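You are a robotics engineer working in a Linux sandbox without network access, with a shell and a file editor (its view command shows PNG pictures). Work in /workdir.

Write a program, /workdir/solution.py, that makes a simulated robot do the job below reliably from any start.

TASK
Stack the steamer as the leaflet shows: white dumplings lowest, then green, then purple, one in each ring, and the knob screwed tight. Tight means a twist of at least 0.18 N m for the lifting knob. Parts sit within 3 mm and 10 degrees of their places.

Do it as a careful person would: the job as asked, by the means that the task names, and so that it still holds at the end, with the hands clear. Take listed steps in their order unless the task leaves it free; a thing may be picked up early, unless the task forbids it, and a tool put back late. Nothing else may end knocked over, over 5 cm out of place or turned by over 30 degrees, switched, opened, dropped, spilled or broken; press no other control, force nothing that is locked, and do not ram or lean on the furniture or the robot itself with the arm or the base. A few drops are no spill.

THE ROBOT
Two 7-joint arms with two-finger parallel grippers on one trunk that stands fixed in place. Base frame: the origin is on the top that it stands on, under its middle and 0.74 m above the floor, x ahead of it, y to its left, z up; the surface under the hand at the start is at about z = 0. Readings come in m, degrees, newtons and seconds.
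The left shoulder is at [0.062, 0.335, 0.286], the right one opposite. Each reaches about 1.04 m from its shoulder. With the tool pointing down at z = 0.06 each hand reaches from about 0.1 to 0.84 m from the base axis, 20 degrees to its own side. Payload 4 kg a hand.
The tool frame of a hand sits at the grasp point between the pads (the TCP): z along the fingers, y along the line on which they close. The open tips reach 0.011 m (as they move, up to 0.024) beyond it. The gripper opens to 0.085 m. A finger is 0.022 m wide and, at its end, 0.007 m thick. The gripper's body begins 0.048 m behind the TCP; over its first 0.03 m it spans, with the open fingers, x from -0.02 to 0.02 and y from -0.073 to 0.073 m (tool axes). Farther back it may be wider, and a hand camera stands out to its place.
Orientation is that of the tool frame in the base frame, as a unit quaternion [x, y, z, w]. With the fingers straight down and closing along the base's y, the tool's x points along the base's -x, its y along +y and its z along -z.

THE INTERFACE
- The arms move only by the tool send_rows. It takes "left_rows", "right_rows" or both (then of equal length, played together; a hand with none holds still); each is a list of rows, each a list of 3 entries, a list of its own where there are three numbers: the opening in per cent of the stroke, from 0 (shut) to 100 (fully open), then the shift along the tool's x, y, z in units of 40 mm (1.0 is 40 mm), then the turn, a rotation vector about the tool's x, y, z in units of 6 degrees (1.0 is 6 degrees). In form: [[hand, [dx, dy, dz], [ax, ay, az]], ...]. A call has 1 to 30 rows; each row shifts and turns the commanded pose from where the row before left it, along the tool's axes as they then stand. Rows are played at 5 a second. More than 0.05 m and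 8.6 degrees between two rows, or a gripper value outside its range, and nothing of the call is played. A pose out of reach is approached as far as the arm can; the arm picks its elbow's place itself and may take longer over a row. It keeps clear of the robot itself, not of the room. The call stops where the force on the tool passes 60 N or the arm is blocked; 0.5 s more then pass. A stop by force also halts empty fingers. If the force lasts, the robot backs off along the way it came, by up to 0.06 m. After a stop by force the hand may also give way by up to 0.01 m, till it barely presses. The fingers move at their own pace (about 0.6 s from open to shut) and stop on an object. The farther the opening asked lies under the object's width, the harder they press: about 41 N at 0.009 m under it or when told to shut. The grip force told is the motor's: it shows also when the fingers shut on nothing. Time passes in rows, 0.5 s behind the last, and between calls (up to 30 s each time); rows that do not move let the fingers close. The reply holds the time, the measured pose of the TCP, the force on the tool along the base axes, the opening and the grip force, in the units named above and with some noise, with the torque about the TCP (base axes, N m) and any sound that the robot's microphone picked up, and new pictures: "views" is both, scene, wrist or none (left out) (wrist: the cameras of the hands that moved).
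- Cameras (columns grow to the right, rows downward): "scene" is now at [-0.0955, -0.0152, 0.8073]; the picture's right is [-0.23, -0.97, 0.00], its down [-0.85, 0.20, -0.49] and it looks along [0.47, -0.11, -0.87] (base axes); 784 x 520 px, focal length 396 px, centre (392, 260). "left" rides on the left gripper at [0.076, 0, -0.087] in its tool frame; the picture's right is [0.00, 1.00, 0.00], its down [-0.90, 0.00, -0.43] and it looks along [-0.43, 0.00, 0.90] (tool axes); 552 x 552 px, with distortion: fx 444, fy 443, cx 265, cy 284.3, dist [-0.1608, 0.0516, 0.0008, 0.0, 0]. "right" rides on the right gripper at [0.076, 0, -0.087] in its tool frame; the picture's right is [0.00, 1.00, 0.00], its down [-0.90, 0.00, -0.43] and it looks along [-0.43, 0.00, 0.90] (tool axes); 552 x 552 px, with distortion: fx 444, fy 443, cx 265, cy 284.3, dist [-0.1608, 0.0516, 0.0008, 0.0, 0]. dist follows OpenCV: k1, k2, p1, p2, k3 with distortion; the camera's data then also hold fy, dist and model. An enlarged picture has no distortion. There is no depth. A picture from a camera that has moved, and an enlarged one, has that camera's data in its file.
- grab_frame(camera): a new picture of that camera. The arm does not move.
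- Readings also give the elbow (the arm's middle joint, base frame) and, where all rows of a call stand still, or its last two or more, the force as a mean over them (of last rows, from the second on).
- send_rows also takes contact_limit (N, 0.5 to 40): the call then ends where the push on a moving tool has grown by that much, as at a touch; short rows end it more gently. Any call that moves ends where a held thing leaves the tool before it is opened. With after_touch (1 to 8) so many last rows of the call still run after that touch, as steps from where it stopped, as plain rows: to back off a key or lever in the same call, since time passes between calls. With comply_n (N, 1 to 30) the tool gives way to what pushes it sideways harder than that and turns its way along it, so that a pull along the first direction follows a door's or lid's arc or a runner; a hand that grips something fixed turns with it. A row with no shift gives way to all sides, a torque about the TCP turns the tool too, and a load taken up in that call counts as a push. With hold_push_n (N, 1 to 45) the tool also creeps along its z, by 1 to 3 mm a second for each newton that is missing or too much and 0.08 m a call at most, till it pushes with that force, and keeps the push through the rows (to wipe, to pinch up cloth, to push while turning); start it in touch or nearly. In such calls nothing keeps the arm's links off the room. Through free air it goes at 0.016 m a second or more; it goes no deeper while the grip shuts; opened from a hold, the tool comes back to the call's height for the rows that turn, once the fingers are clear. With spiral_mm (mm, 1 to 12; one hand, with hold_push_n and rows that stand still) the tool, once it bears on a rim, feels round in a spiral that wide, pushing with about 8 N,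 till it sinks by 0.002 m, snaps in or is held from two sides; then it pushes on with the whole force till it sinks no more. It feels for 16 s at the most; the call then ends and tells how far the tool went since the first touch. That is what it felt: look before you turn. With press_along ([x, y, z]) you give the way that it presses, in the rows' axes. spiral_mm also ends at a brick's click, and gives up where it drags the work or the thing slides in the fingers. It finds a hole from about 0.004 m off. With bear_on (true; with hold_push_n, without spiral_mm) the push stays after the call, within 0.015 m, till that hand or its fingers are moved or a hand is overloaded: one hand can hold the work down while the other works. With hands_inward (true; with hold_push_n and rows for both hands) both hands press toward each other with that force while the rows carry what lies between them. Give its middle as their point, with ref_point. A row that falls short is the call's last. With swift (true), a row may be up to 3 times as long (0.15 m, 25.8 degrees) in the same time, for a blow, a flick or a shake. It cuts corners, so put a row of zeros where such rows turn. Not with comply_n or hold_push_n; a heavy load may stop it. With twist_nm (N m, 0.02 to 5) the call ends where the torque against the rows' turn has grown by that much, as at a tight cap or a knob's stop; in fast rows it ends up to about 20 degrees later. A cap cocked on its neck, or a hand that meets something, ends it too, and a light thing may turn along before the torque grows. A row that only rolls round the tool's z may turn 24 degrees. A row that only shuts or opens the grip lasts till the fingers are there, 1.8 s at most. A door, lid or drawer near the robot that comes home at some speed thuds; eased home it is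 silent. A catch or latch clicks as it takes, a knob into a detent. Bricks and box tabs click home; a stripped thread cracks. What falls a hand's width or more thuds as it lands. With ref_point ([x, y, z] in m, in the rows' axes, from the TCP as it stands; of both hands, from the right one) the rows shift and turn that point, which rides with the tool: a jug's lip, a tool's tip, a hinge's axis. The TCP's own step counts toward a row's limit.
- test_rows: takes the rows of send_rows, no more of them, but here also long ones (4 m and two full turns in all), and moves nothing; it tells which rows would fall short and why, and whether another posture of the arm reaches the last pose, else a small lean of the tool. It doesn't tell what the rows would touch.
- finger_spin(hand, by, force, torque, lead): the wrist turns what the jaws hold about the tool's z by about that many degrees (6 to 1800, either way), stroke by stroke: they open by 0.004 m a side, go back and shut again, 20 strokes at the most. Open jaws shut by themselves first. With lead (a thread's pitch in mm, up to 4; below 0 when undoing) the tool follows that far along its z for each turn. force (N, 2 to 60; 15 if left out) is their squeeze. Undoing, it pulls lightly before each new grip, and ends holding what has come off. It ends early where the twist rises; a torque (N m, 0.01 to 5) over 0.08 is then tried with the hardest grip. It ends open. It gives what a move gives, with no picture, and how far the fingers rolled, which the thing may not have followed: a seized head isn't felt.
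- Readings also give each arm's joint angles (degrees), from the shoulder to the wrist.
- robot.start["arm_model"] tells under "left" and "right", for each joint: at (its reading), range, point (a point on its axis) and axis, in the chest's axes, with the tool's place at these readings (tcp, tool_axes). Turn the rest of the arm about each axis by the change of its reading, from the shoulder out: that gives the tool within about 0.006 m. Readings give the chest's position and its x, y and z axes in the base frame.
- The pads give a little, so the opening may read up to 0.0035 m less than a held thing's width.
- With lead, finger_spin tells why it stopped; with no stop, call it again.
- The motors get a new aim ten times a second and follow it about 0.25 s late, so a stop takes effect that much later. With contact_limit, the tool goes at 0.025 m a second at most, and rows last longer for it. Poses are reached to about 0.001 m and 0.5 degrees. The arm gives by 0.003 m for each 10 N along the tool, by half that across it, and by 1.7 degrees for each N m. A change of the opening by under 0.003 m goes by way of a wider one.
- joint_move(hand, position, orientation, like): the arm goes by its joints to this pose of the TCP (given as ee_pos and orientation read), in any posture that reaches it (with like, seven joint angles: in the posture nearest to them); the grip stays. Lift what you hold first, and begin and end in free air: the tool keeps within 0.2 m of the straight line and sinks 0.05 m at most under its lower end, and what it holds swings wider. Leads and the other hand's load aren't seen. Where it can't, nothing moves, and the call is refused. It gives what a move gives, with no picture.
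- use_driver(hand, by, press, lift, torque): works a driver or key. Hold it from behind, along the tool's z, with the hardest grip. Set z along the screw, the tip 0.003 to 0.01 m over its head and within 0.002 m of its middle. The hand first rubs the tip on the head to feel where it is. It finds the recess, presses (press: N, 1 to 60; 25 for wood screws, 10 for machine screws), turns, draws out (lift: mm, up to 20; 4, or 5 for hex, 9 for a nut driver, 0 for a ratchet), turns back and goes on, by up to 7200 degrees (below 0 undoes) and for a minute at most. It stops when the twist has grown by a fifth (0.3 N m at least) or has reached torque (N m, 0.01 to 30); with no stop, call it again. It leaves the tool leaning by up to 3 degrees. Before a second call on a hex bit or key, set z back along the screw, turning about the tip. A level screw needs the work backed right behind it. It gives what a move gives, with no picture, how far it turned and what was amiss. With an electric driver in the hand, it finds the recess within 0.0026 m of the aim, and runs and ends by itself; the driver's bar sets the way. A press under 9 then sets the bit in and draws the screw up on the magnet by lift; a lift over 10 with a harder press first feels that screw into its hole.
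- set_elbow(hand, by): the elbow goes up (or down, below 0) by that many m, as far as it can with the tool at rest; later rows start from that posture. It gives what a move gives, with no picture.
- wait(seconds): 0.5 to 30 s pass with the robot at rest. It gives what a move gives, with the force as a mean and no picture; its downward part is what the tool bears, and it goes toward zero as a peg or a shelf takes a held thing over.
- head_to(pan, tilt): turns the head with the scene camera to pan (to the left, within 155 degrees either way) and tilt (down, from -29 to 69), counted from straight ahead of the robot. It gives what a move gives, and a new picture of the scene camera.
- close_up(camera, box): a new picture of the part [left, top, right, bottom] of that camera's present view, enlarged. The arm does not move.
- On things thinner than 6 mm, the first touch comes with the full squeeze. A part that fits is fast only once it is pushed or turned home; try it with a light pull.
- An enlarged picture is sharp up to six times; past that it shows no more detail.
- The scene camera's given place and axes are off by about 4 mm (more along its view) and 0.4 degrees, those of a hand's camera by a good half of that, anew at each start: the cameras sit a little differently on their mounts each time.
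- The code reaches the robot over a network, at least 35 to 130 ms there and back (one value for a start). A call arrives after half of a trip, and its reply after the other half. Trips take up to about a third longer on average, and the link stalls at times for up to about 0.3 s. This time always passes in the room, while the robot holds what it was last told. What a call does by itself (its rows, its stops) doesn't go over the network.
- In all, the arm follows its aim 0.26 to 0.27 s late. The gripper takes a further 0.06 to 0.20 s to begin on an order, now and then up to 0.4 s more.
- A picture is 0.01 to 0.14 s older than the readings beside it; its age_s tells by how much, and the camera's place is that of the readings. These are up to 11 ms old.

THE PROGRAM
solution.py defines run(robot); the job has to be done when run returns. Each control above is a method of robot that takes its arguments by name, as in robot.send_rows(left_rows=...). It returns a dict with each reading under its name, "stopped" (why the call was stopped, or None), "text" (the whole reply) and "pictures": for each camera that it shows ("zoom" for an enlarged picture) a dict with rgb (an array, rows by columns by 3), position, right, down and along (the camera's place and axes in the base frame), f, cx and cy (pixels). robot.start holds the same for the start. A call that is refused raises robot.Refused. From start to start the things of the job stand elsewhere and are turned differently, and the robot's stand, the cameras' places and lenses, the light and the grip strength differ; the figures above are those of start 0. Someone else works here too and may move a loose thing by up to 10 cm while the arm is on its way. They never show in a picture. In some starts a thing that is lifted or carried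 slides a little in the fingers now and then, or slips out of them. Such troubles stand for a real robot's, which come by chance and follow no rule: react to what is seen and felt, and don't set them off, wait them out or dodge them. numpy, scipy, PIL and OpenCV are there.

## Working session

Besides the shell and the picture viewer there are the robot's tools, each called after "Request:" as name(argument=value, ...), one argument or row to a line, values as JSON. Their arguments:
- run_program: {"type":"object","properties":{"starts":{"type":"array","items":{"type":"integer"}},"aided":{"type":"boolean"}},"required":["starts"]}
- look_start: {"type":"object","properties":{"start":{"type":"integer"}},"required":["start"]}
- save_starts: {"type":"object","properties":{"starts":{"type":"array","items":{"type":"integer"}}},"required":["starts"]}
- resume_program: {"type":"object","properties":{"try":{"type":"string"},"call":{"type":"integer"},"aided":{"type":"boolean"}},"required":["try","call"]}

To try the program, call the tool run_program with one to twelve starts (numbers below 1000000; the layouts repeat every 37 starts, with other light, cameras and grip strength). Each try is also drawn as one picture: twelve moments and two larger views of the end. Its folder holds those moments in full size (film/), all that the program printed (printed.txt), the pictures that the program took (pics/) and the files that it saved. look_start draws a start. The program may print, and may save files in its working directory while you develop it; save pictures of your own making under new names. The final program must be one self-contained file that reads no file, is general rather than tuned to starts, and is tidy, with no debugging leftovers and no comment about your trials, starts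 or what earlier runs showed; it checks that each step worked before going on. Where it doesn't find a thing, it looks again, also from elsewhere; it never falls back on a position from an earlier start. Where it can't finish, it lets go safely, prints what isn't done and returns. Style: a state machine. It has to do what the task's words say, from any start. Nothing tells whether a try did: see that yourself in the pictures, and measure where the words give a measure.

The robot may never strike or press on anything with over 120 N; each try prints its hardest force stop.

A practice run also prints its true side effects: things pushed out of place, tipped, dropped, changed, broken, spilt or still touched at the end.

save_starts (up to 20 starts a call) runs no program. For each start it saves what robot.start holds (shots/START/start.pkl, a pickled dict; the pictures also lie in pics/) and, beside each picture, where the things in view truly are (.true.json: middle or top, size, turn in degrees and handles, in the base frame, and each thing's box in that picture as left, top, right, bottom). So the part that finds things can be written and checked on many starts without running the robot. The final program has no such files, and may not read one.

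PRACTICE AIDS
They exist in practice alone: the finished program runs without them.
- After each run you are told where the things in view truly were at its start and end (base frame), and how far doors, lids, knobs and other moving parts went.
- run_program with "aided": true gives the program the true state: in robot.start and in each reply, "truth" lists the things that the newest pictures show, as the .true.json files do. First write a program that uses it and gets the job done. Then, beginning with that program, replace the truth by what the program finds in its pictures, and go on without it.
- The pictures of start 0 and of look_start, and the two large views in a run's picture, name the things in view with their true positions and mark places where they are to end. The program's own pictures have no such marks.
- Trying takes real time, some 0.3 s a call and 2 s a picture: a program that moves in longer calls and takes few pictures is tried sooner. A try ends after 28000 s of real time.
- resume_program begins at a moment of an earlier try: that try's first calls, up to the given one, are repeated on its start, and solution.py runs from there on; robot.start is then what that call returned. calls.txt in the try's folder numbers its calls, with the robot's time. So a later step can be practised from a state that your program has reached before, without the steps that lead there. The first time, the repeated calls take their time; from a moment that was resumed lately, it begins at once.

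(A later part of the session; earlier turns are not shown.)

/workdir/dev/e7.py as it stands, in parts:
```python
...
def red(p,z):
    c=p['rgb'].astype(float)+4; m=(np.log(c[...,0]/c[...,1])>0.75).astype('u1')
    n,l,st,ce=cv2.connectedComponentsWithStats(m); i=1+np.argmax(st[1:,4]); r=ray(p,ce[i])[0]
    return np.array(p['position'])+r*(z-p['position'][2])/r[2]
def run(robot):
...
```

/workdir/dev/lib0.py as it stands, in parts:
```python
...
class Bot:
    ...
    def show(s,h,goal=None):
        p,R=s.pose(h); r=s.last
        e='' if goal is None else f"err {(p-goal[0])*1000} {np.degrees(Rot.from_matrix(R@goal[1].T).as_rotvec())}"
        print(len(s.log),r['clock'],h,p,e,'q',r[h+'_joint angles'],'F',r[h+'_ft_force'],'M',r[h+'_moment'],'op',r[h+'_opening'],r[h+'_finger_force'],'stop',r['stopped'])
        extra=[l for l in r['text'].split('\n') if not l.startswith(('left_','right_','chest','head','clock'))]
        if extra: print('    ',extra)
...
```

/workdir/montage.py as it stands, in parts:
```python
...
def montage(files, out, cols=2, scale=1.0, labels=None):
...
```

```bash
cd /workdir; mkdir -p src; cat > src/1_parts.py <<'E'
"""Stack the dumpling steamer as its leaflet shows and screw the knob tight.

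The file is laid out from the bottom up: the parts, the cameras, the arms, the
route planner, and last the state machine that does the job.

Lengths are in metres and angles in degrees unless a name says otherwise.  A
hand's pose is the vector (x, y, z, azimuth, tilt): the azimuth is where the
hand's camera side points, and a positive tilt swings the fingertips that way.
The line on which the fingers close always stays level.
"""
from dataclasses import dataclass, field
from functools import cached_property
from itertools import product

import cv2
import numpy as np
from scipy.optimize import least_squares
from scipy.spatial.transform import Rotation

# ---------------------------------------------------------------- the parts

MM = 0.001
UP = np.array([0.0, 0.0, 1.0])
HANDS = ("left", "right")


@dataclass(frozen=True)
class Kind:
    """A kind of part: its outline as (radius, height) in mm, and how it is gripped."""

    name: str
    colour: str
    count: int
    outline: tuple
    width: float = 0.0      # between the pads
    gap: float = 0.0        # how far the fingers open for it
    squeeze: float = 0.0    # the opening asked for to hold it
    foot: float = 0.0       # the pads' lowest corner over the part's base
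    tilts: tuple = ()       # the hand's tilts with which it can be put on the stand

    @property
    def radius(self):
        return max(r for r, _ in self.outline) * MM

    @property
    def height(self):
        return max(h for _, h in self.outline) * MM


def dumpling(colour):
    outline = ((16, 0), (18.4, 4), (19.6, 8.5), (19.6, 12.7), (18.3, 17), (15.5, 21.4),
               (10.6, 25.5), (4.4, 30.5))
    return Kind(f"{colour} dumpling", colour, 4, outline, 0.038, 0.054, 0.034, 0.0058,
                (-16, -25, -35))


STAND = Kind("stand", "steel", 1, ((74, 0), (74, 12)))
PLATE = Kind("plate", "steel", 3, ((72, 0), (72, 2)), 0.022, 0.031, 0.0, 0.004, (50,))
SLEEVE = Kind("sleeve", "black", 3, ((11, 0), (11, 31)), 0.022, 0.038, 0.0, 0.012, (50,))
KNOB = Kind("knob", "red", 1, ((18.2, 0), (18.2, 14), (14, 19), (6, 22)),
            0.036, 0.052, 0.0, 0.003, (0,))
WHITE, GREEN, PURPLE = DUMPLINGS = tuple(dumpling(c) for c in ("white", "green", "purple"))
SMALL = (*DUMPLINGS, SLEEVE, KNOB)

# The leaflet's steps as (part, tier).
STEPS = tuple((kind, tier) for tier, filling in enumerate(DUMPLINGS)
              for kind in (PLATE, filling, filling, filling, filling, SLEEVE)) + ((KNOB, 3),)

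COLLAR_TOP = 0.028          # the lowest plate rests here
TIER = 0.048                # one hub and one sleeve
HUB_HEIGHT = 0.017
PLATE_SKIN = 0.002
RING_CIRCLE = 0.046
ROD_SIDE = 0.008
ROD_SHOULDER = 0.166        # the square section ends here
ROD_TOP = 0.186
THREAD_PITCH_MM = 1.0
TRAY_FLOOR = 0.004
TRAY_RIM = 0.0135
LEAFLET_WIDTH = 0.42
LEAFLET_LENGTH = 0.31
LEAFLET_LEAN = 28.0


def heading(azimuth):
    """The level unit vector(s) at that azimuth."""
    angle = np.radians(azimuth)
    return np.stack([np.cos(angle), np.sin(angle), np.zeros_like(angle)], -1)


def bearing(vector):
    return np.degrees(np.arctan2(vector[..., 1], vector[..., 0]))


def wrap(angle, period=360.0):
    return (angle + period / 2) % period - period / 2


def apart(a, b):
    """The level distance between two places."""
    return np.hypot(a[..., 0] - b[..., 0], a[..., 1] - b[..., 1])


def about_z(angle):
    return Rotation.from_euler("z", angle, degrees=True).as_matrix()


def plate_dots():
    """The steam holes of a plate whose rings lie along x and y, from the middle of its base."""
    ring = [RING_CIRCLE * heading(0) + radius * heading(angle)
            for radius, step in ((0.006, 90), (0.013, 30)) for angle in range(0, 360, step)]
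    between = [radius * heading(angle) for radius, angle in
               ((0.030, 45), (0.042, 45), (0.054, 45), (0.064, 37), (0.064, 53))]
    quarter = np.array(ring + between) + PLATE_SKIN * UP
    return np.vstack([quarter @ about_z(90 * k).T for k in range(4)])


PLATE_DOTS = plate_dots()


@dataclass(eq=False)
class Thing:
    """One part in the room: the middle of its base and, for a plate or the stand, its yaw."""

    kind: Kind
    at: np.ndarray
    yaw: float = 0.0

E
cat > src/2_view.py <<'E'

# ---------------------------------------------------------------- the cameras

def band(value, low, high, soft):
    """1 well inside the bounds, 0 well outside, and a ramp of width `soft` across each."""
    return np.clip(np.minimum(value - low, high - value) / soft + 0.5, 0, 1)


def lookup(image, pixels, outside=0.0):
    """The image's values at these (..., 2) pixel places."""
    flat = pixels.reshape(-1, 2).astype(np.float32)
    padded = np.resize(flat, (-(-len(flat) // 1024), 1024, 2))
    values = cv2.remap(image, padded, None, cv2.INTER_LINEAR, borderValue=outside)
    return values.reshape(-1, *image.shape[2:])[:len(flat)].reshape(*pixels.shape[:-1], *image.shape[2:])


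class View:
    """A picture with its camera.

    `mount` corrects the camera's place (a shift and a rotation vector in its own axes),
    `tint` is the tone that the table's wood has in this camera, and `robot` lists spheres
    (x, y, z, radius) that hide what lies behind them.
    """

    def __init__(self, picture, mount=np.zeros(6), tint=np.zeros(3), robot=()):
        self.picture = picture
        self.size = np.array(picture["rgb"].shape[1::-1])
        axes = np.column_stack([picture["right"], picture["down"], picture["along"]])
        self.position = np.asarray(picture["position"], float) + axes @ mount[:3]
        self.axes = axes @ Rotation.from_rotvec(mount[3:]).as_matrix()
        self.focal = np.array([picture["f"], picture.get("fy", picture["f"])])
        self.centre = np.array([picture["cx"], picture["cy"]])
        self.lens = np.asarray(picture.get("dist", np.zeros(5)), float)
        self.tint = tint
        self.robot = robot
        self.maps = {}

    def project(self, points):
        """The pixels of these points; far outside the picture for those it cannot show."""
        local = (points - self.position) @ self.axes
        depth = np.maximum(local[..., 2], 1e-6)
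        x, y = np.clip(local[..., 0] / depth, -3, 3), np.clip(local[..., 1] / depth, -3, 3)
        if self.lens.any():
            k1, k2, p1, p2, k3 = self.lens
            r2 = np.minimum(x * x + y * y, 1.5)
            scale = 1 + r2 * (k1 + r2 * (k2 + r2 * k3))
            x, y = (x * scale + 2 * p1 * x * y + p2 * (r2 + 2 * x * x),
                    y * scale + p1 * (r2 + 2 * y * y) + 2 * p2 * x * y)
        return np.stack([x, y], -1) * self.focal + self.centre

    def on_plane(self, pixels, point, normal=UP):
        """Where the rays through these pixels meet a plane."""
        flat = ((pixels - self.centre) / self.focal).reshape(-1, 1, 2)
        ideal = cv2.undistortPointsIter(flat, np.eye(3), self.lens, None, None, (3, 20, 1e-8))
        rays = np.column_stack([ideal[:, 0], np.ones(len(flat))]) @ self.axes.T
        return self.position + rays * ((point - self.position) @ normal / (rays @ normal))[:, None]

    def scale_at(self, point):
        """Pixels for each metre at that point."""
        return self.focal[0] / max((point - self.position) @ self.axes[:, 2], 0.02)

    def sample(self, image, points):
        return lookup(image, self.project(points))

    @cached_property
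    def smooth(self):
        return cv2.GaussianBlur(self.picture["rgb"].astype(np.float32), (0, 0), 0.7)

    @cached_property
    def tone(self):
        """Logarithms of red to green, of blue to green and of the brightness, less the tint."""
        red, green, blue = cv2.split(self.smooth + 4)
        tone = np.log(np.dstack([red / green, blue / green, (red + green + blue) / 3]))
        return (tone - self.tint).astype(np.float32)

    @cached_property
    def clear(self):
        """1 where the robot does not hide the room."""
        mask = np.ones(self.size[::-1], np.float32)
        for *centre, radius in self.robot:
            offset = centre - self.position
            distance = np.linalg.norm(offset)
            if offset @ self.axes[:, 2] < 0.25 * distance or distance < 1.3 * radius:
                continue
            across = np.linalg.svd(offset[None])[2][1:]
            rim = heading(np.arange(0, 360, 22.5))[:, :2] @ across
            rim *= radius / np.sqrt(1 - (radius / distance) ** 2)
            cv2.fillConvexPoly(mask, cv2.convexHull(self.project(centre + rim).astype(np.int32)), 0)
        return mask

    def likeness(self, colour):
        """How well each pixel fits a colour, from 0 to 1."""
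        if colour not in self.maps:
            self.maps[colour] = likeness(self.tone, colour).astype(np.float32)
        return self.maps[colour]


def likeness(tone, colour):
    red, blue, light = np.moveaxis(tone, -1, 0)
    far = 9.0
    if colour == "wood":
        return band(red, -0.07, 0.14, 0.02) * band(blue, -0.22, 0.11, 0.02) * band(light, -0.6, far, 0.1)
    if colour == "green":
        return band(red, -far, -0.2, 0.15) * band(blue, -far, -0.17, 0.2)
    if colour == "purple":
        return band(red, 0.07, 0.5, 0.12) * band(blue, 0.4, far, 0.2)
    if colour == "red":
        return band(red, 0.42, far, 0.3) * band(light, -1.9, far, 0.2)
    if colour == "blue":
        return band(red, -far, -0.29, 0.06) * band(blue, 0.3, far, 0.06)
    if colour == "white":
        return band(red, -0.27, -0.05, 0.05) * band(blue, 0.07, 0.33, 0.06) * band(light, -0.35, far, 0.3)
    grey = band(red, -0.29, -0.04, 0.05) * band(blue, 0.11, 0.42, 0.06)
    if colour == "steel":
        return grey * band(light, -0.6, far, 0.1)
    dark = band(light, -far, -0.85, 0.3) * band(red, -0.45, 0.25, 0.1)
    return np.maximum(dark, grey * band(light, -far, -0.5, 0.2))


def level_grid(centre, half_size, step):
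    """Points of a level square grid; rows run along x and columns along y."""
    ticks = np.arange(-half_size, half_size + step / 2, step)
    x, y = np.meshgrid(ticks, ticks, indexing="ij")
    return centre + np.stack([x, y, np.zeros_like(x)], -1)


def wood_tint(view):
    """The tone of the table top: the commonest of the warm tones ahead of the robot."""
    points = level_grid(np.array([0.35, 0.0, 0.0]), 0.35, 0.005).reshape(-1, 3)
    tones = view.sample(view.tone, points)[view.sample(view.clear, points) > 0.99]
    warmth = tones[:, 0] - tones[:, 1]
    tint = np.median(tones[warmth > np.percentile(warmth, 80)], 0)
    for _ in range(5):
        tint = np.median(tones[np.linalg.norm(tones[:, :2] - tint[:2], axis=1) < 0.12], 0)
    return view.tint + tint


def peaks(score, spacing, least):
    """The local maxima of a map that reach `least`, highest first, as (row, column)."""
    score = score.copy()
    found = []
    while score.max() >= least and len(found) < 40:
        row, column = np.unravel_index(np.argmax(score), score.shape)
        found.append((row, column))
        cv2.circle(score, (int(column), int(row)), int(spacing), -1, -1)
    return found


def disc_score(like, valid, inner, outer):
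    """How much more a disc fits a colour than the band round it, over the valid cells."""
    reach = int(np.ceil(outer[1]))
    radius = np.hypot(*np.mgrid[-reach:reach + 1, -reach:reach + 1])
    means = []
    for kernel in (radius <= inner, (radius >= outer[0]) & (radius <= outer[1])):
        kernel = (kernel / kernel.sum()).astype(np.float32)
        means.append(cv2.filter2D(like * valid, -1, kernel)
                     / np.maximum(cv2.filter2D(valid, -1, kernel), 0.4))
    return means[0] - means[1]


# -- round parts, by their outlines

def outline(view, kind, base, axis=UP, count=72):
    """Points on a part's outline as this camera sees it, and their outward normals in the picture."""
    across = np.linalg.svd(np.asarray(axis)[None])[2][1:]
    circle = heading(np.arange(0, 360, 7.5))[:, :2] @ across
    points = np.vstack([base + MM * (r * circle + h * axis) for r, h in kind.outline])
    pixels = view.project(points)
    hull = cv2.convexHull(pixels.astype(np.float32), returnPoints=False)[:, 0]
    hull = np.append(hull, hull[0])
    way = np.append(0, np.cumsum(np.linalg.norm(np.diff(pixels[hull], axis=0), axis=1)))
    stops = np.linspace(0, way[-1], count, endpoint=False)
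    rim = np.column_stack([np.interp(stops, way, points[hull, k]) for k in range(3)])
    pixels = view.project(rim)
    along = np.roll(pixels, -1, 0) - np.roll(pixels, 1, 0)
    normals = along[:, ::-1] * [1, -1] / (np.linalg.norm(along, axis=1)[:, None] + 1e-9)
    return rim, normals * np.sign(np.sum(normals * (pixels - pixels.mean(0))))


def edge_fit(view, colour, rim, normals, shifts, reach):
    """For each shift of an outline: the share of it that lies on an edge of that colour.

    With no colour, any edge counts.  Returns that share and the share that is in view.
    """
    pixels = view.project(rim + shifts[:, None])
    inside, outside = pixels - reach * normals, pixels + reach * normals
    seen = lookup(view.clear, outside)
    if colour is None:
        step = np.linalg.norm(lookup(view.smooth, inside) - lookup(view.smooth, outside), axis=-1)
        edge = step / (step + 25)
    else:
        like = view.likeness(colour)
        edge = np.maximum(lookup(like, inside) - lookup(like, outside), 0)
    in_view = seen.mean(1)
    return (edge * seen).mean(1) / np.maximum(in_view, 0.35), in_view


def fit_outline(view, kind, base, axis=UP, span=0.008, ways=np.eye(3)[:2], colour="own"):
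    """Slide a part along two directions till its outline fits the picture.

    Returns its base, the share of the outline that fits and the share that is in view.
    """
    colour = kind.colour if colour == "own" else colour
    scale = view.scale_at(base)
    while True:
        rim, normals = outline(view, kind, base, axis)
        shifts = level_grid(np.zeros(3), span, span / 6).reshape(-1, 3)[:, :2] @ ways
        reach = max(1.6, span / 6 * scale)
        score, in_view = edge_fit(view, colour, rim, normals, shifts, reach)
        near_best = np.maximum(score - 0.97 * score.max(), 0) + 1e-12
        if span * scale < 3:
            best = np.argmax(score)
            return base + near_best @ shifts / near_best.sum(), score[best], in_view[best]
        base = base + shifts[np.argmax(score)]
        span /= 3


def filled_share(view, kind, base, axis=UP):
    """The share of the part's visible face that has its colour."""
    rim, _ = outline(view, kind, base, axis, 24)
    points = np.vstack([rim.mean(0) + share * (rim - rim.mean(0)) for share in (0.3, 0.55, 0.8)])
    seen = view.sample(view.clear, points)
    return (view.sample(view.likeness(kind.colour), points) * seen).sum() / max(seen.sum(), 15)


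def find_small(view, room, kind, centre, half_size):
    """The upright parts of a small kind that lie in a square of the table, best first."""
    step = 0.002
    grid = level_grid(np.array([*centre[:2], 0.015]), half_size, step)
    pixels = view.project(grid)
    like, valid = lookup(view.likeness(kind.colour), pixels), lookup(view.clear, pixels)
    cells = kind.radius / step
    score = disc_score(like, valid, 0.85 * cells, (cells + 4, cells + 8))
    score *= room.open_table(grid, view.position)
    found = []
    for cell in peaks(score, 1.6 * cells, 0.3):
        base = np.array([*grid[cell][:2], room.floor(grid[cell])])
        base, fit, in_view = fit_outline(view, kind, base, span=0.009)
        if (fit > 0.45 and in_view > 0.35 and filled_share(view, kind, base) > 0.6
                and all(apart(base, other) > 1.6 * kind.radius for _, other in found)):
            found.append((fit * min(in_view + 0.3, 1), base))
    return [base for _, base in sorted(found, key=lambda entry: -entry[0])]


# -- plates, by their steam holes

def find_dots(view, centre, half_size):
    """The pixels of the small dark dots on a level steel face round `centre`."""
    step = 0.0004
    grid = level_grid(centre, half_size, step)
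    pixels = view.project(grid)
    grey = lookup(view.smooth.mean(2), pixels)
    kernel = cv2.getStructuringElement(cv2.MORPH_ELLIPSE, (13, 13))
    around = cv2.morphologyEx(grey, cv2.MORPH_CLOSE, kernel)
    depth = (around - grey) / (around + 10)
    mask = (depth > np.maximum(0.55 * cv2.dilate(depth, kernel), 0.12)) & (around > 45)
    count, _, stats, middles = cv2.connectedComponentsWithStats(mask.astype(np.uint8))
    width, height, area = stats[1:, 2:].T
    round_dot = ((area >= 10) & (np.maximum(width, height) <= 12)
                 & (np.maximum(width, height) <= 1.8 * np.minimum(width, height))
                 & (area > 0.55 * width * height))
    middles = middles[1:][round_dot]
    if not len(middles):
        return np.zeros((0, 2))
    return view.project(lookup(grid.astype(np.float32), middles).astype(float))


def plate_axes(yaw, lean):
    """A plate's axes for its yaw and a small lean (a level rotation vector in radians)."""
    return Rotation.from_rotvec([*lean, 0]).as_matrix() @ about_z(yaw)


@dataclass
class PlateFit:
    at: np.ndarray
    yaw: float
    axes: np.ndarray
    dots: np.ndarray        # the matched dots, in the plate's own axes
    pixels: np.ndarray

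    @property
    def lean(self):
        return np.degrees(np.arccos(min(self.axes[2, 2], 1)))


def match_dots(view, pixels, at, axes, within):
    """Pairs of a plate's dots and the pixels that lie on them."""
    local = (view.on_plane(pixels, at + PLATE_SKIN * axes[:, 2], axes[:, 2]) - at) @ axes
    gaps = apart(local[:, None], PLATE_DOTS[None])
    paired = gaps.min(1) < within
    return PLATE_DOTS[gaps.argmin(1)[paired]], pixels[paired]


def vote_plate(view, pixels, near, span, lean):
    """The base and yaw of a plate with this lean that explain the most dots."""
    axes = plate_axes(0, lean)
    local = ((view.on_plane(pixels, near + PLATE_SKIN * axes[:, 2], axes[:, 2]) - near) @ axes)[:, :2]
    cell = 0.001
    cells = 2 * int(span / cell) + 1
    best = (0, near, 0.0)
    for yaw in np.arange(0, 90, 1.5):
        middles = (local[:, None] - (PLATE_DOTS @ about_z(yaw).T)[None, :, :2]).reshape(-1, 2)
        index = np.round(middles / cell).astype(int) + cells // 2
        index = index[((index >= 0) & (index < cells)).all(1)]
        votes = np.bincount(index @ [cells, 1], minlength=cells * cells).reshape(cells, cells)
        votes = cv2.GaussianBlur(votes.astype(np.float32), (3, 3), 0.9)
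        if votes.max() > best[0]:
            middle = (np.array(np.unravel_index(np.argmax(votes), votes.shape)) - cells // 2) * cell
            best = (votes.max(), near + axes[:, :2] @ middle, yaw)
    return best


def find_plate(view, near, span, free=False, leans=((0.0, 0.0),), least=22):
    """Find a plate whose base is within `span` of `near`.

    It is taken as level and at that height unless `free`.  `leans` are the leans to start from.
    """
    pixels = find_dots(view, near + PLATE_SKIN * UP, span + PLATE.radius)
    if len(pixels) < least:
        return None
    (_, at, yaw), lean = max(((vote_plate(view, pixels, near, span, lean), lean) for lean in leans),
                             key=lambda entry: entry[0][0])
    values = np.array([*at, np.radians(yaw), *lean])
    loose = [0, 1, 2, 3, 4, 5] if free else [0, 1, 3]

    def pose(some):
        values[loose] = some
        return values[:3].copy(), plate_axes(np.degrees(values[3]), values[4:])

    def misses(some):
        at, axes = pose(some)
        return (view.project(at + dots @ axes.T) - seen).ravel()

    for within in (0.0018, 0.0015, 0.001):
        dots, seen = match_dots(view, pixels, *pose(values[loose]), within)
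        if len(dots) < least:
            return None
        pose(least_squares(misses, values[loose], loss="soft_l1", x_scale=0.01).x)
    at, axes = pose(values[loose])
    return PlateFit(at, np.degrees(values[3]), axes, dots, seen)


def calibrate_mount(sightings):
    """A hand camera's mount from several (picture, PlateFit) of one plate that lies level.

    Returns the mount and the mean miss in pixels.
    """
    first = sightings[0][1]

    def misses(values):
        at, yaw = np.array([*values[6:8], first.at[2]]), np.degrees(values[8])
        parts = [values[:3] / 0.01, values[3:6] / 0.01]
        for picture, fit in sightings:
            axes = about_z(yaw + 90 * round((fit.yaw - first.yaw) / 90))
            parts.append((View(picture, values[:6]).project(at + fit.dots @ axes.T) - fit.pixels).ravel())
        return np.concatenate(parts)

    start = np.array([0, 0, 0, 0, 0, 0, *first.at[:2], np.radians(first.yaw)])
    result = least_squares(misses, start, loss="soft_l1", x_scale=0.001)
    return result.x[:6], np.abs(result.fun).mean()


# -- the rod, by its square section seen from above

def fit_rod(view, near):
    """The rod's middle and the yaw of its faces, and how clearly they show."""
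    side = np.linspace(-0.42, 0.42, 12) * ROD_SIDE
    light = view.tone[..., 2].copy()
    centre, yaw, span, turn = np.array([*near[:2], ROD_SHOULDER]), 45.0, 0.003, 45.0
    for _ in range(3):
        shifts = level_grid(np.zeros(3), span, span / 8).reshape(-1, 1, 3)
        reach = max(span / 8, 0.00015)
        options = []
        for angle in yaw + np.linspace(-turn, turn, 19):
            normals = np.repeat(heading(angle + np.arange(0, 360, 90)), len(side), 0)
            rim = centre + normals * ROD_SIDE / 2 + np.cross(UP, normals) * np.tile(side, 4)[:, None]
            step = (view.sample(light, rim + shifts + reach * normals)
                    - view.sample(light, rim + shifts - reach * normals))
            score = (np.abs(step) / (np.abs(step) + 0.3)).mean(1)
            options.append((score.max(), angle, centre + shifts[np.argmax(score), 0]))
        score, yaw, centre = max(options, key=lambda entry: entry[0])
        span, turn = span / 4, turn / 5
    return centre * [1, 1, 0], yaw, score

E
cat > dev/load.py <<'E'
import glob,json,pickle,time,sys,os
for _f in sorted(glob.glob('/workdir/src/*.py')): exec(compile(open(_f).read(),_f,'exec'))
np.set_printoptions(precision=4,suppress=True,linewidth=200)
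def load(path):
    p=json.load(open(path[:-4]+'.json'))
    p={k:(np.array(v,float) if isinstance(v,list) else v) for k,v in p.items()}
    p['rgb']=cv2.imread(path)[...,::-1].copy(); return p
def draw(view,pts,im=None,col=(0,255,255),k=1):
    if im is None: im=cv2.resize(view.picture['rgb'][...,::-1].copy(),None,fx=k,fy=k,interpolation=cv2.INTER_CUBIC)
    for u,v in (view.project(np.asarray(pts)).reshape(-1,2)+0.5)*k-0.5: cv2.circle(im,(int(round(u)),int(round(v))),1,col,-1)
    return im
sys.path.insert(0,'/workdir')
from montage import montage
E
cat montage.py | head -20; cat > tmp/t1.py <<'E'
exec(open('/workdir/dev/load.py').read())
for f,near,free in (('005_start12/pics/027_left',[0.466,0.1,0.004],0),('005_start12/pics/027_left',[0.466,0.1,0.004],1),('007_start12/pics/001_left',[0.466,0.1,0.004],0),('007_start12/pics/007_left',[0.466,0.1,0.004],1)):
    v=View(load('runs/'+f+'.png')); t=time.time(); r=find_plate(v,np.array(near),0.1,free); print(f,r and (r.at,r.yaw,r.lean,len(r.dots)),time.time()-t)
v=View(load('runs/005_start12/pics/035_zoom.png')); near=v.on_plane(v.size[None]/2.,np.array([0,0,0.166]))[0]; t=time.time(); print(near,fit_rod(v,near),time.time()-t)
print([t for t in json.load(open('shots/12/pics/000_scene.true.json'))['things'] if t['name'][:5] in('steam')])
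# knob profile
ims=[]
for f,guess in (('010_start0/pics/027_zoom',[0.139,0.046,0]),('010_start0/pics/030_left',[0.139,0.046,0]),('010_start0/pics/033_left',[0.139,0.0455,0]),('011_start0/pics/045_zoom',[0.334,-0.107,0.1846]),('011_start0/pics/054_zoom',[0.335,-0.110,0.178])):
    v=View(load('runs/'+f+'.png'),tint=np.array([0.17,-0.27,5.1])); b,s,iv=fit_outline(v,KNOB,np.array(guess)); print(f,b,s)
    im=draw(v,outline(v,KNOB,b)[0],k=2)
    for r,h in KNOB.outline[:2]: draw(v,b+MM*(r*heading(np.arange(0,360,10))+h*UP),im,(255,255,0),2)
    c=((v.project(b+0.01*UP))*2).astype(int); w=int(v.scale_at(b)*0.03*2); ims.append(cv2.resize(cv2.getRectSubPix(im,(2*w,2*w),tuple(map(float,c))),(480,480)))
montage(ims,'tmp/m1.png',3,1)
E
python3 tmp/t1.py
```

```text
import sys, cv2, numpy as np
def montage(files, out, cols=2, scale=1.0, labels=None):
    ims=[cv2.imread(f) if isinstance(f,str) else f for f in files]
    ims=[cv2.resize(i,None,fx=scale,fy=scale,interpolation=cv2.INTER_AREA if scale<1 else cv2.INTER_CUBIC) for i in ims]
    h=max(i.shape[0] for i in ims); w=max(i.shape[1] for i in ims)
    rows=(len(ims)+cols-1)//cols
    M=np.zeros((rows*h,cols*w,3),np.uint8)
    for k,i in enumerate(ims):
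        r,c=divmod(k,cols); M[r*h:r*h+i.shape[0],c*w:c*w+i.shape[1]]=i
        lab = labels[k] if labels else (files[k][-28:] if isinstance(files[k],str) else str(k))
        cv2.putText(M,lab,(c*w+4,r*h+14),0,0.45,(0,0,255),1)
    cv2.imwrite(out,M)
if __name__=='__main__':
    montage(sys.argv[4:],sys.argv[1],int(sys.argv[2]),float(sys.argv[3]))
005_start12/pics/027_left (array([0.465, 0.195, 0.004]), np.float64(54.917117455943604), np.float64(8.537736462515939e-07), 84) 0.15453219413757324
005_start12/pics/027_left (array([0.465 , 0.195 , 0.0036]), np.float64(54.917314922264815), np.float64(0.10093912337874095), 84) 0.08886384963989258
007_start12/pics/001_left (array([0.4658, 0.1942, 0.004 ]), np.float64(55.01616086838996), np.float64(0.0), 37) 0.08394527435302734
007_start12/pics/007_left (array([0.4649, 0.1944, 0.0039]), np.float64(55.06402188226241), np.float64(0.1559127874765577), 47) 0.08256411552429199
[ 0.3441 -0.0161  0.166 ] (array([ 0.3428, -0.0168,  0.    ]), np.float64(4.6000000000000005), np.float32(0.72138935)) 0.06191825866699219
[{'name': 'steamer stand', 'centre': [0.344, -0.016, 0.093], 'size': [0.148, 0.148, 0.186], 'yaw': -85.0, 'tilt': 0, 'foot_top_z': [0.0, 0.186], 'box': [372, 237, 429, 304]}, {'name': 'steaming plate', 'centre': [0.466, 0.362, 0.013], 'size': [0.144, 0.144, 0.017], 'yaw': -70.0, 'tilt': 0, 'foot_top_z': [0.004, 0.021], 'box': [238, 217, 291, 260]}, {'name': 'steaming plate', 'centre': [0.466, 0.196, 0.013], 'size': [0.144, 0.144, 0.017], 'yaw': -35.0, 'tilt': 0, 'foot_top_z': [0.004, 0.021], 'box': [298, 218, 350, 261]}, {'name': 'steaming plate', 'centre': [0.3, 0.362, 0.013], 'size': [0.144, 0.144, 0.017], 'yaw': -90.0, 'tilt': 0, 'foot_top_z': [0.004, 0.021], 'box': [222, 267, 280, 318]}]
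010_start0/pics/027_zoom [0.1379 0.0461 0.    ] 0.36343718
010_start0/pics/030_left [0.1361 0.0479 0.    ] 0.8337239
010_start0/pics/033_left [0.1339 0.0475 0.    ] 0.6880809
011_start0/pics/045_zoom [ 0.3372 -0.1051  0.1846] 0.21305166
011_start0/pics/054_zoom [ 0.337  -0.1153  0.178 ] 0.2195081
```

View /workdir/tmp/m1.png

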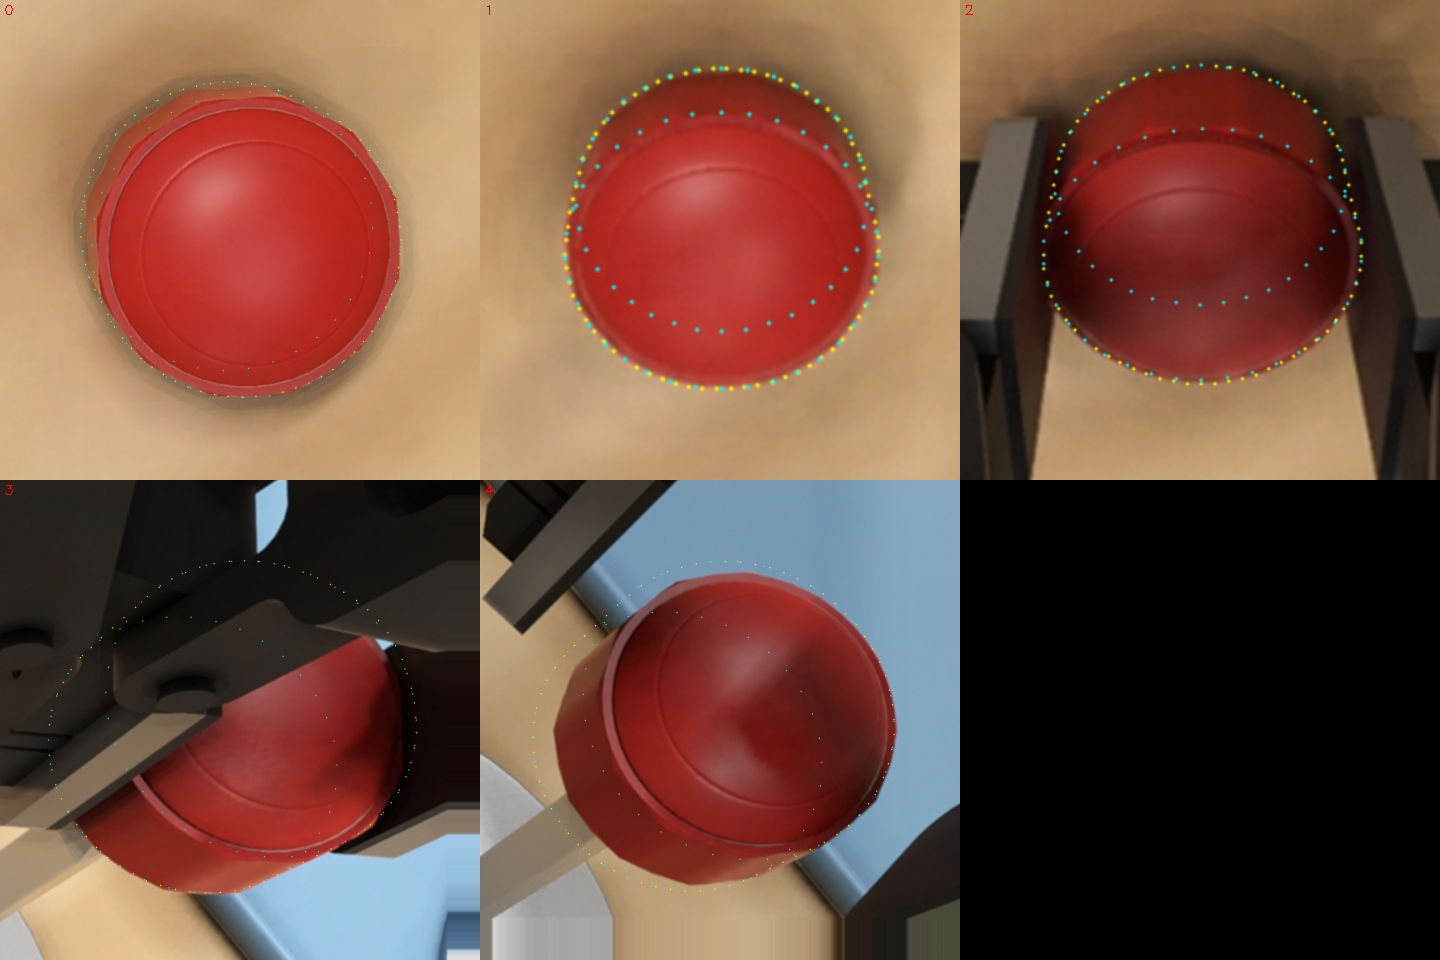

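```bash
cd /workdir; cat > tmp/t2.py <<'E'
exec(open('/workdir/dev/load.py').read())
from scipy.optimize import minimize
def contour(v):
    m=(v.likeness('red')>0.5).astype('u1'); c=max(cv2.findContours(m,0,1)[0],key=len)[:,0].astype(float); return c
from scipy.spatial import cKDTree
def res(v,c,b,R,H):
    k=Kind('k','red',1,((R,0),(R,H),(R*.75,H+3)))
    rim,n=outline(v,k,b,count=400); px=v.project(rim); i=cKDTree(px).query(c)[1]; return np.sum((c-px[i])*n[i],1)+0.5
for f,guess,fz in (('010_start0/pics/027_zoom',[0.139,0.046,0],0),('010_start0/pics/030_left',[0.137,0.047,0],0),('010_start0/pics/033_left',[0.135,0.047,0],0),('011_start0/pics/048_zoom',[0.335,-0.110,0.178],1),('011_start0/pics/051_zoom',[0.335,-0.110,0.178],1),('011_start0/pics/054_zoom',[0.335,-0.110,0.178],1)):
    v=View(load('runs/'+f+'.png'),tint=np.array([0.17,-0.27,5.1])); c=contour(v)[::3]
    if fz: r=least_squares(lambda p:res(v,c,p[:3]*MM,17.6,p[3]),[*(np.array(guess)/MM),14],loss='soft_l1',diff_step=1e-4)
    else: r=least_squares(lambda p:res(v,c,np.array([p[0],p[1],0])*MM,p[2],p[3]),[*(np.array(guess[:2])/MM),18,14],loss='soft_l1',diff_step=1e-4)
    print(f,r.x,np.abs(r.fun).mean(),v.position)
E
python3 tmp/t2.py
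```

```text
010_start0/pics/027_zoom [137.1997  45.953   17.9353  12.7962] 1.3598751832854012 [0.1949 0.0529 0.2458]
010_start0/pics/030_left [135.9696  48.0487  17.9957  13.2803] 0.39841845731861314 [ 0.1962 -0.0021  0.1631]
010_start0/pics/033_left [133.7651  47.776   18.3703  13.6844] 2.586160409594883 [ 0.1972 -0.0028  0.1147]
011_start0/pics/048_zoom [ 336.9469 -101.8914  167.5989   16.1139] 3.8338295922823127 [ 0.3337 -0.2378  0.3644]
011_start0/pics/051_zoom [ 338.5061 -103.0725  163.5568   16.7945] 3.4398491650992375 [ 0.3337 -0.2378  0.3644]
011_start0/pics/054_zoom [ 338.7883 -103.4818  160.6555   17.141 ] 3.442193067493566 [ 0.3337 -0.2378  0.3644]
```

```bash
cd /workdir; cat > tmp/t3.py <<'E'
exec(open('/workdir/dev/load.py').read())
ims=[]
for f in sorted(glob.glob('runs/00[3-9]*/pics/*.png')):
    if 'scene' in f: continue
    p=load(f); v=View(p,tint=np.array([0.17,-0.27,5.1])); m=(v.likeness('red')>0.5).astype('u1')
    n,l,st,ce=cv2.connectedComponentsWithStats(m)
    if n<2: continue
    i=1+np.argmax(st[1:,4])
    if st[i,4]<300: continue
    P=v.on_plane(ce[i][None],0.012*UP)[0]; d=P-v.position; el=np.degrees(np.arcsin(-d[2]/np.linalg.norm(d)))
    if el<42 and P[0]<0.5: 
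        w=int(st[i,2]*0.9); ims.append(cv2.resize(cv2.getRectSubPix(p['rgb'][...,::-1].copy(),(2*w,2*w),tuple(ce[i])),(300,300),interpolation=cv2.INTER_CUBIC)); print(f,el,st[i,2:4],v.scale_at(P))
montage(ims[:8],'tmp/m1.png',4,1)
E
python3 tmp/t3.py
```

```text
runs/005_start12/pics/020_right.png 24.230220629626793 [28 23] 818.3548430612277
runs/006_start12/pics/005_right.png 33.433688956051874 [26 23] 773.2857963156841
runs/007_start12/pics/046_right.png 23.2941825216708 [27 29] 1169.0483518619926
```

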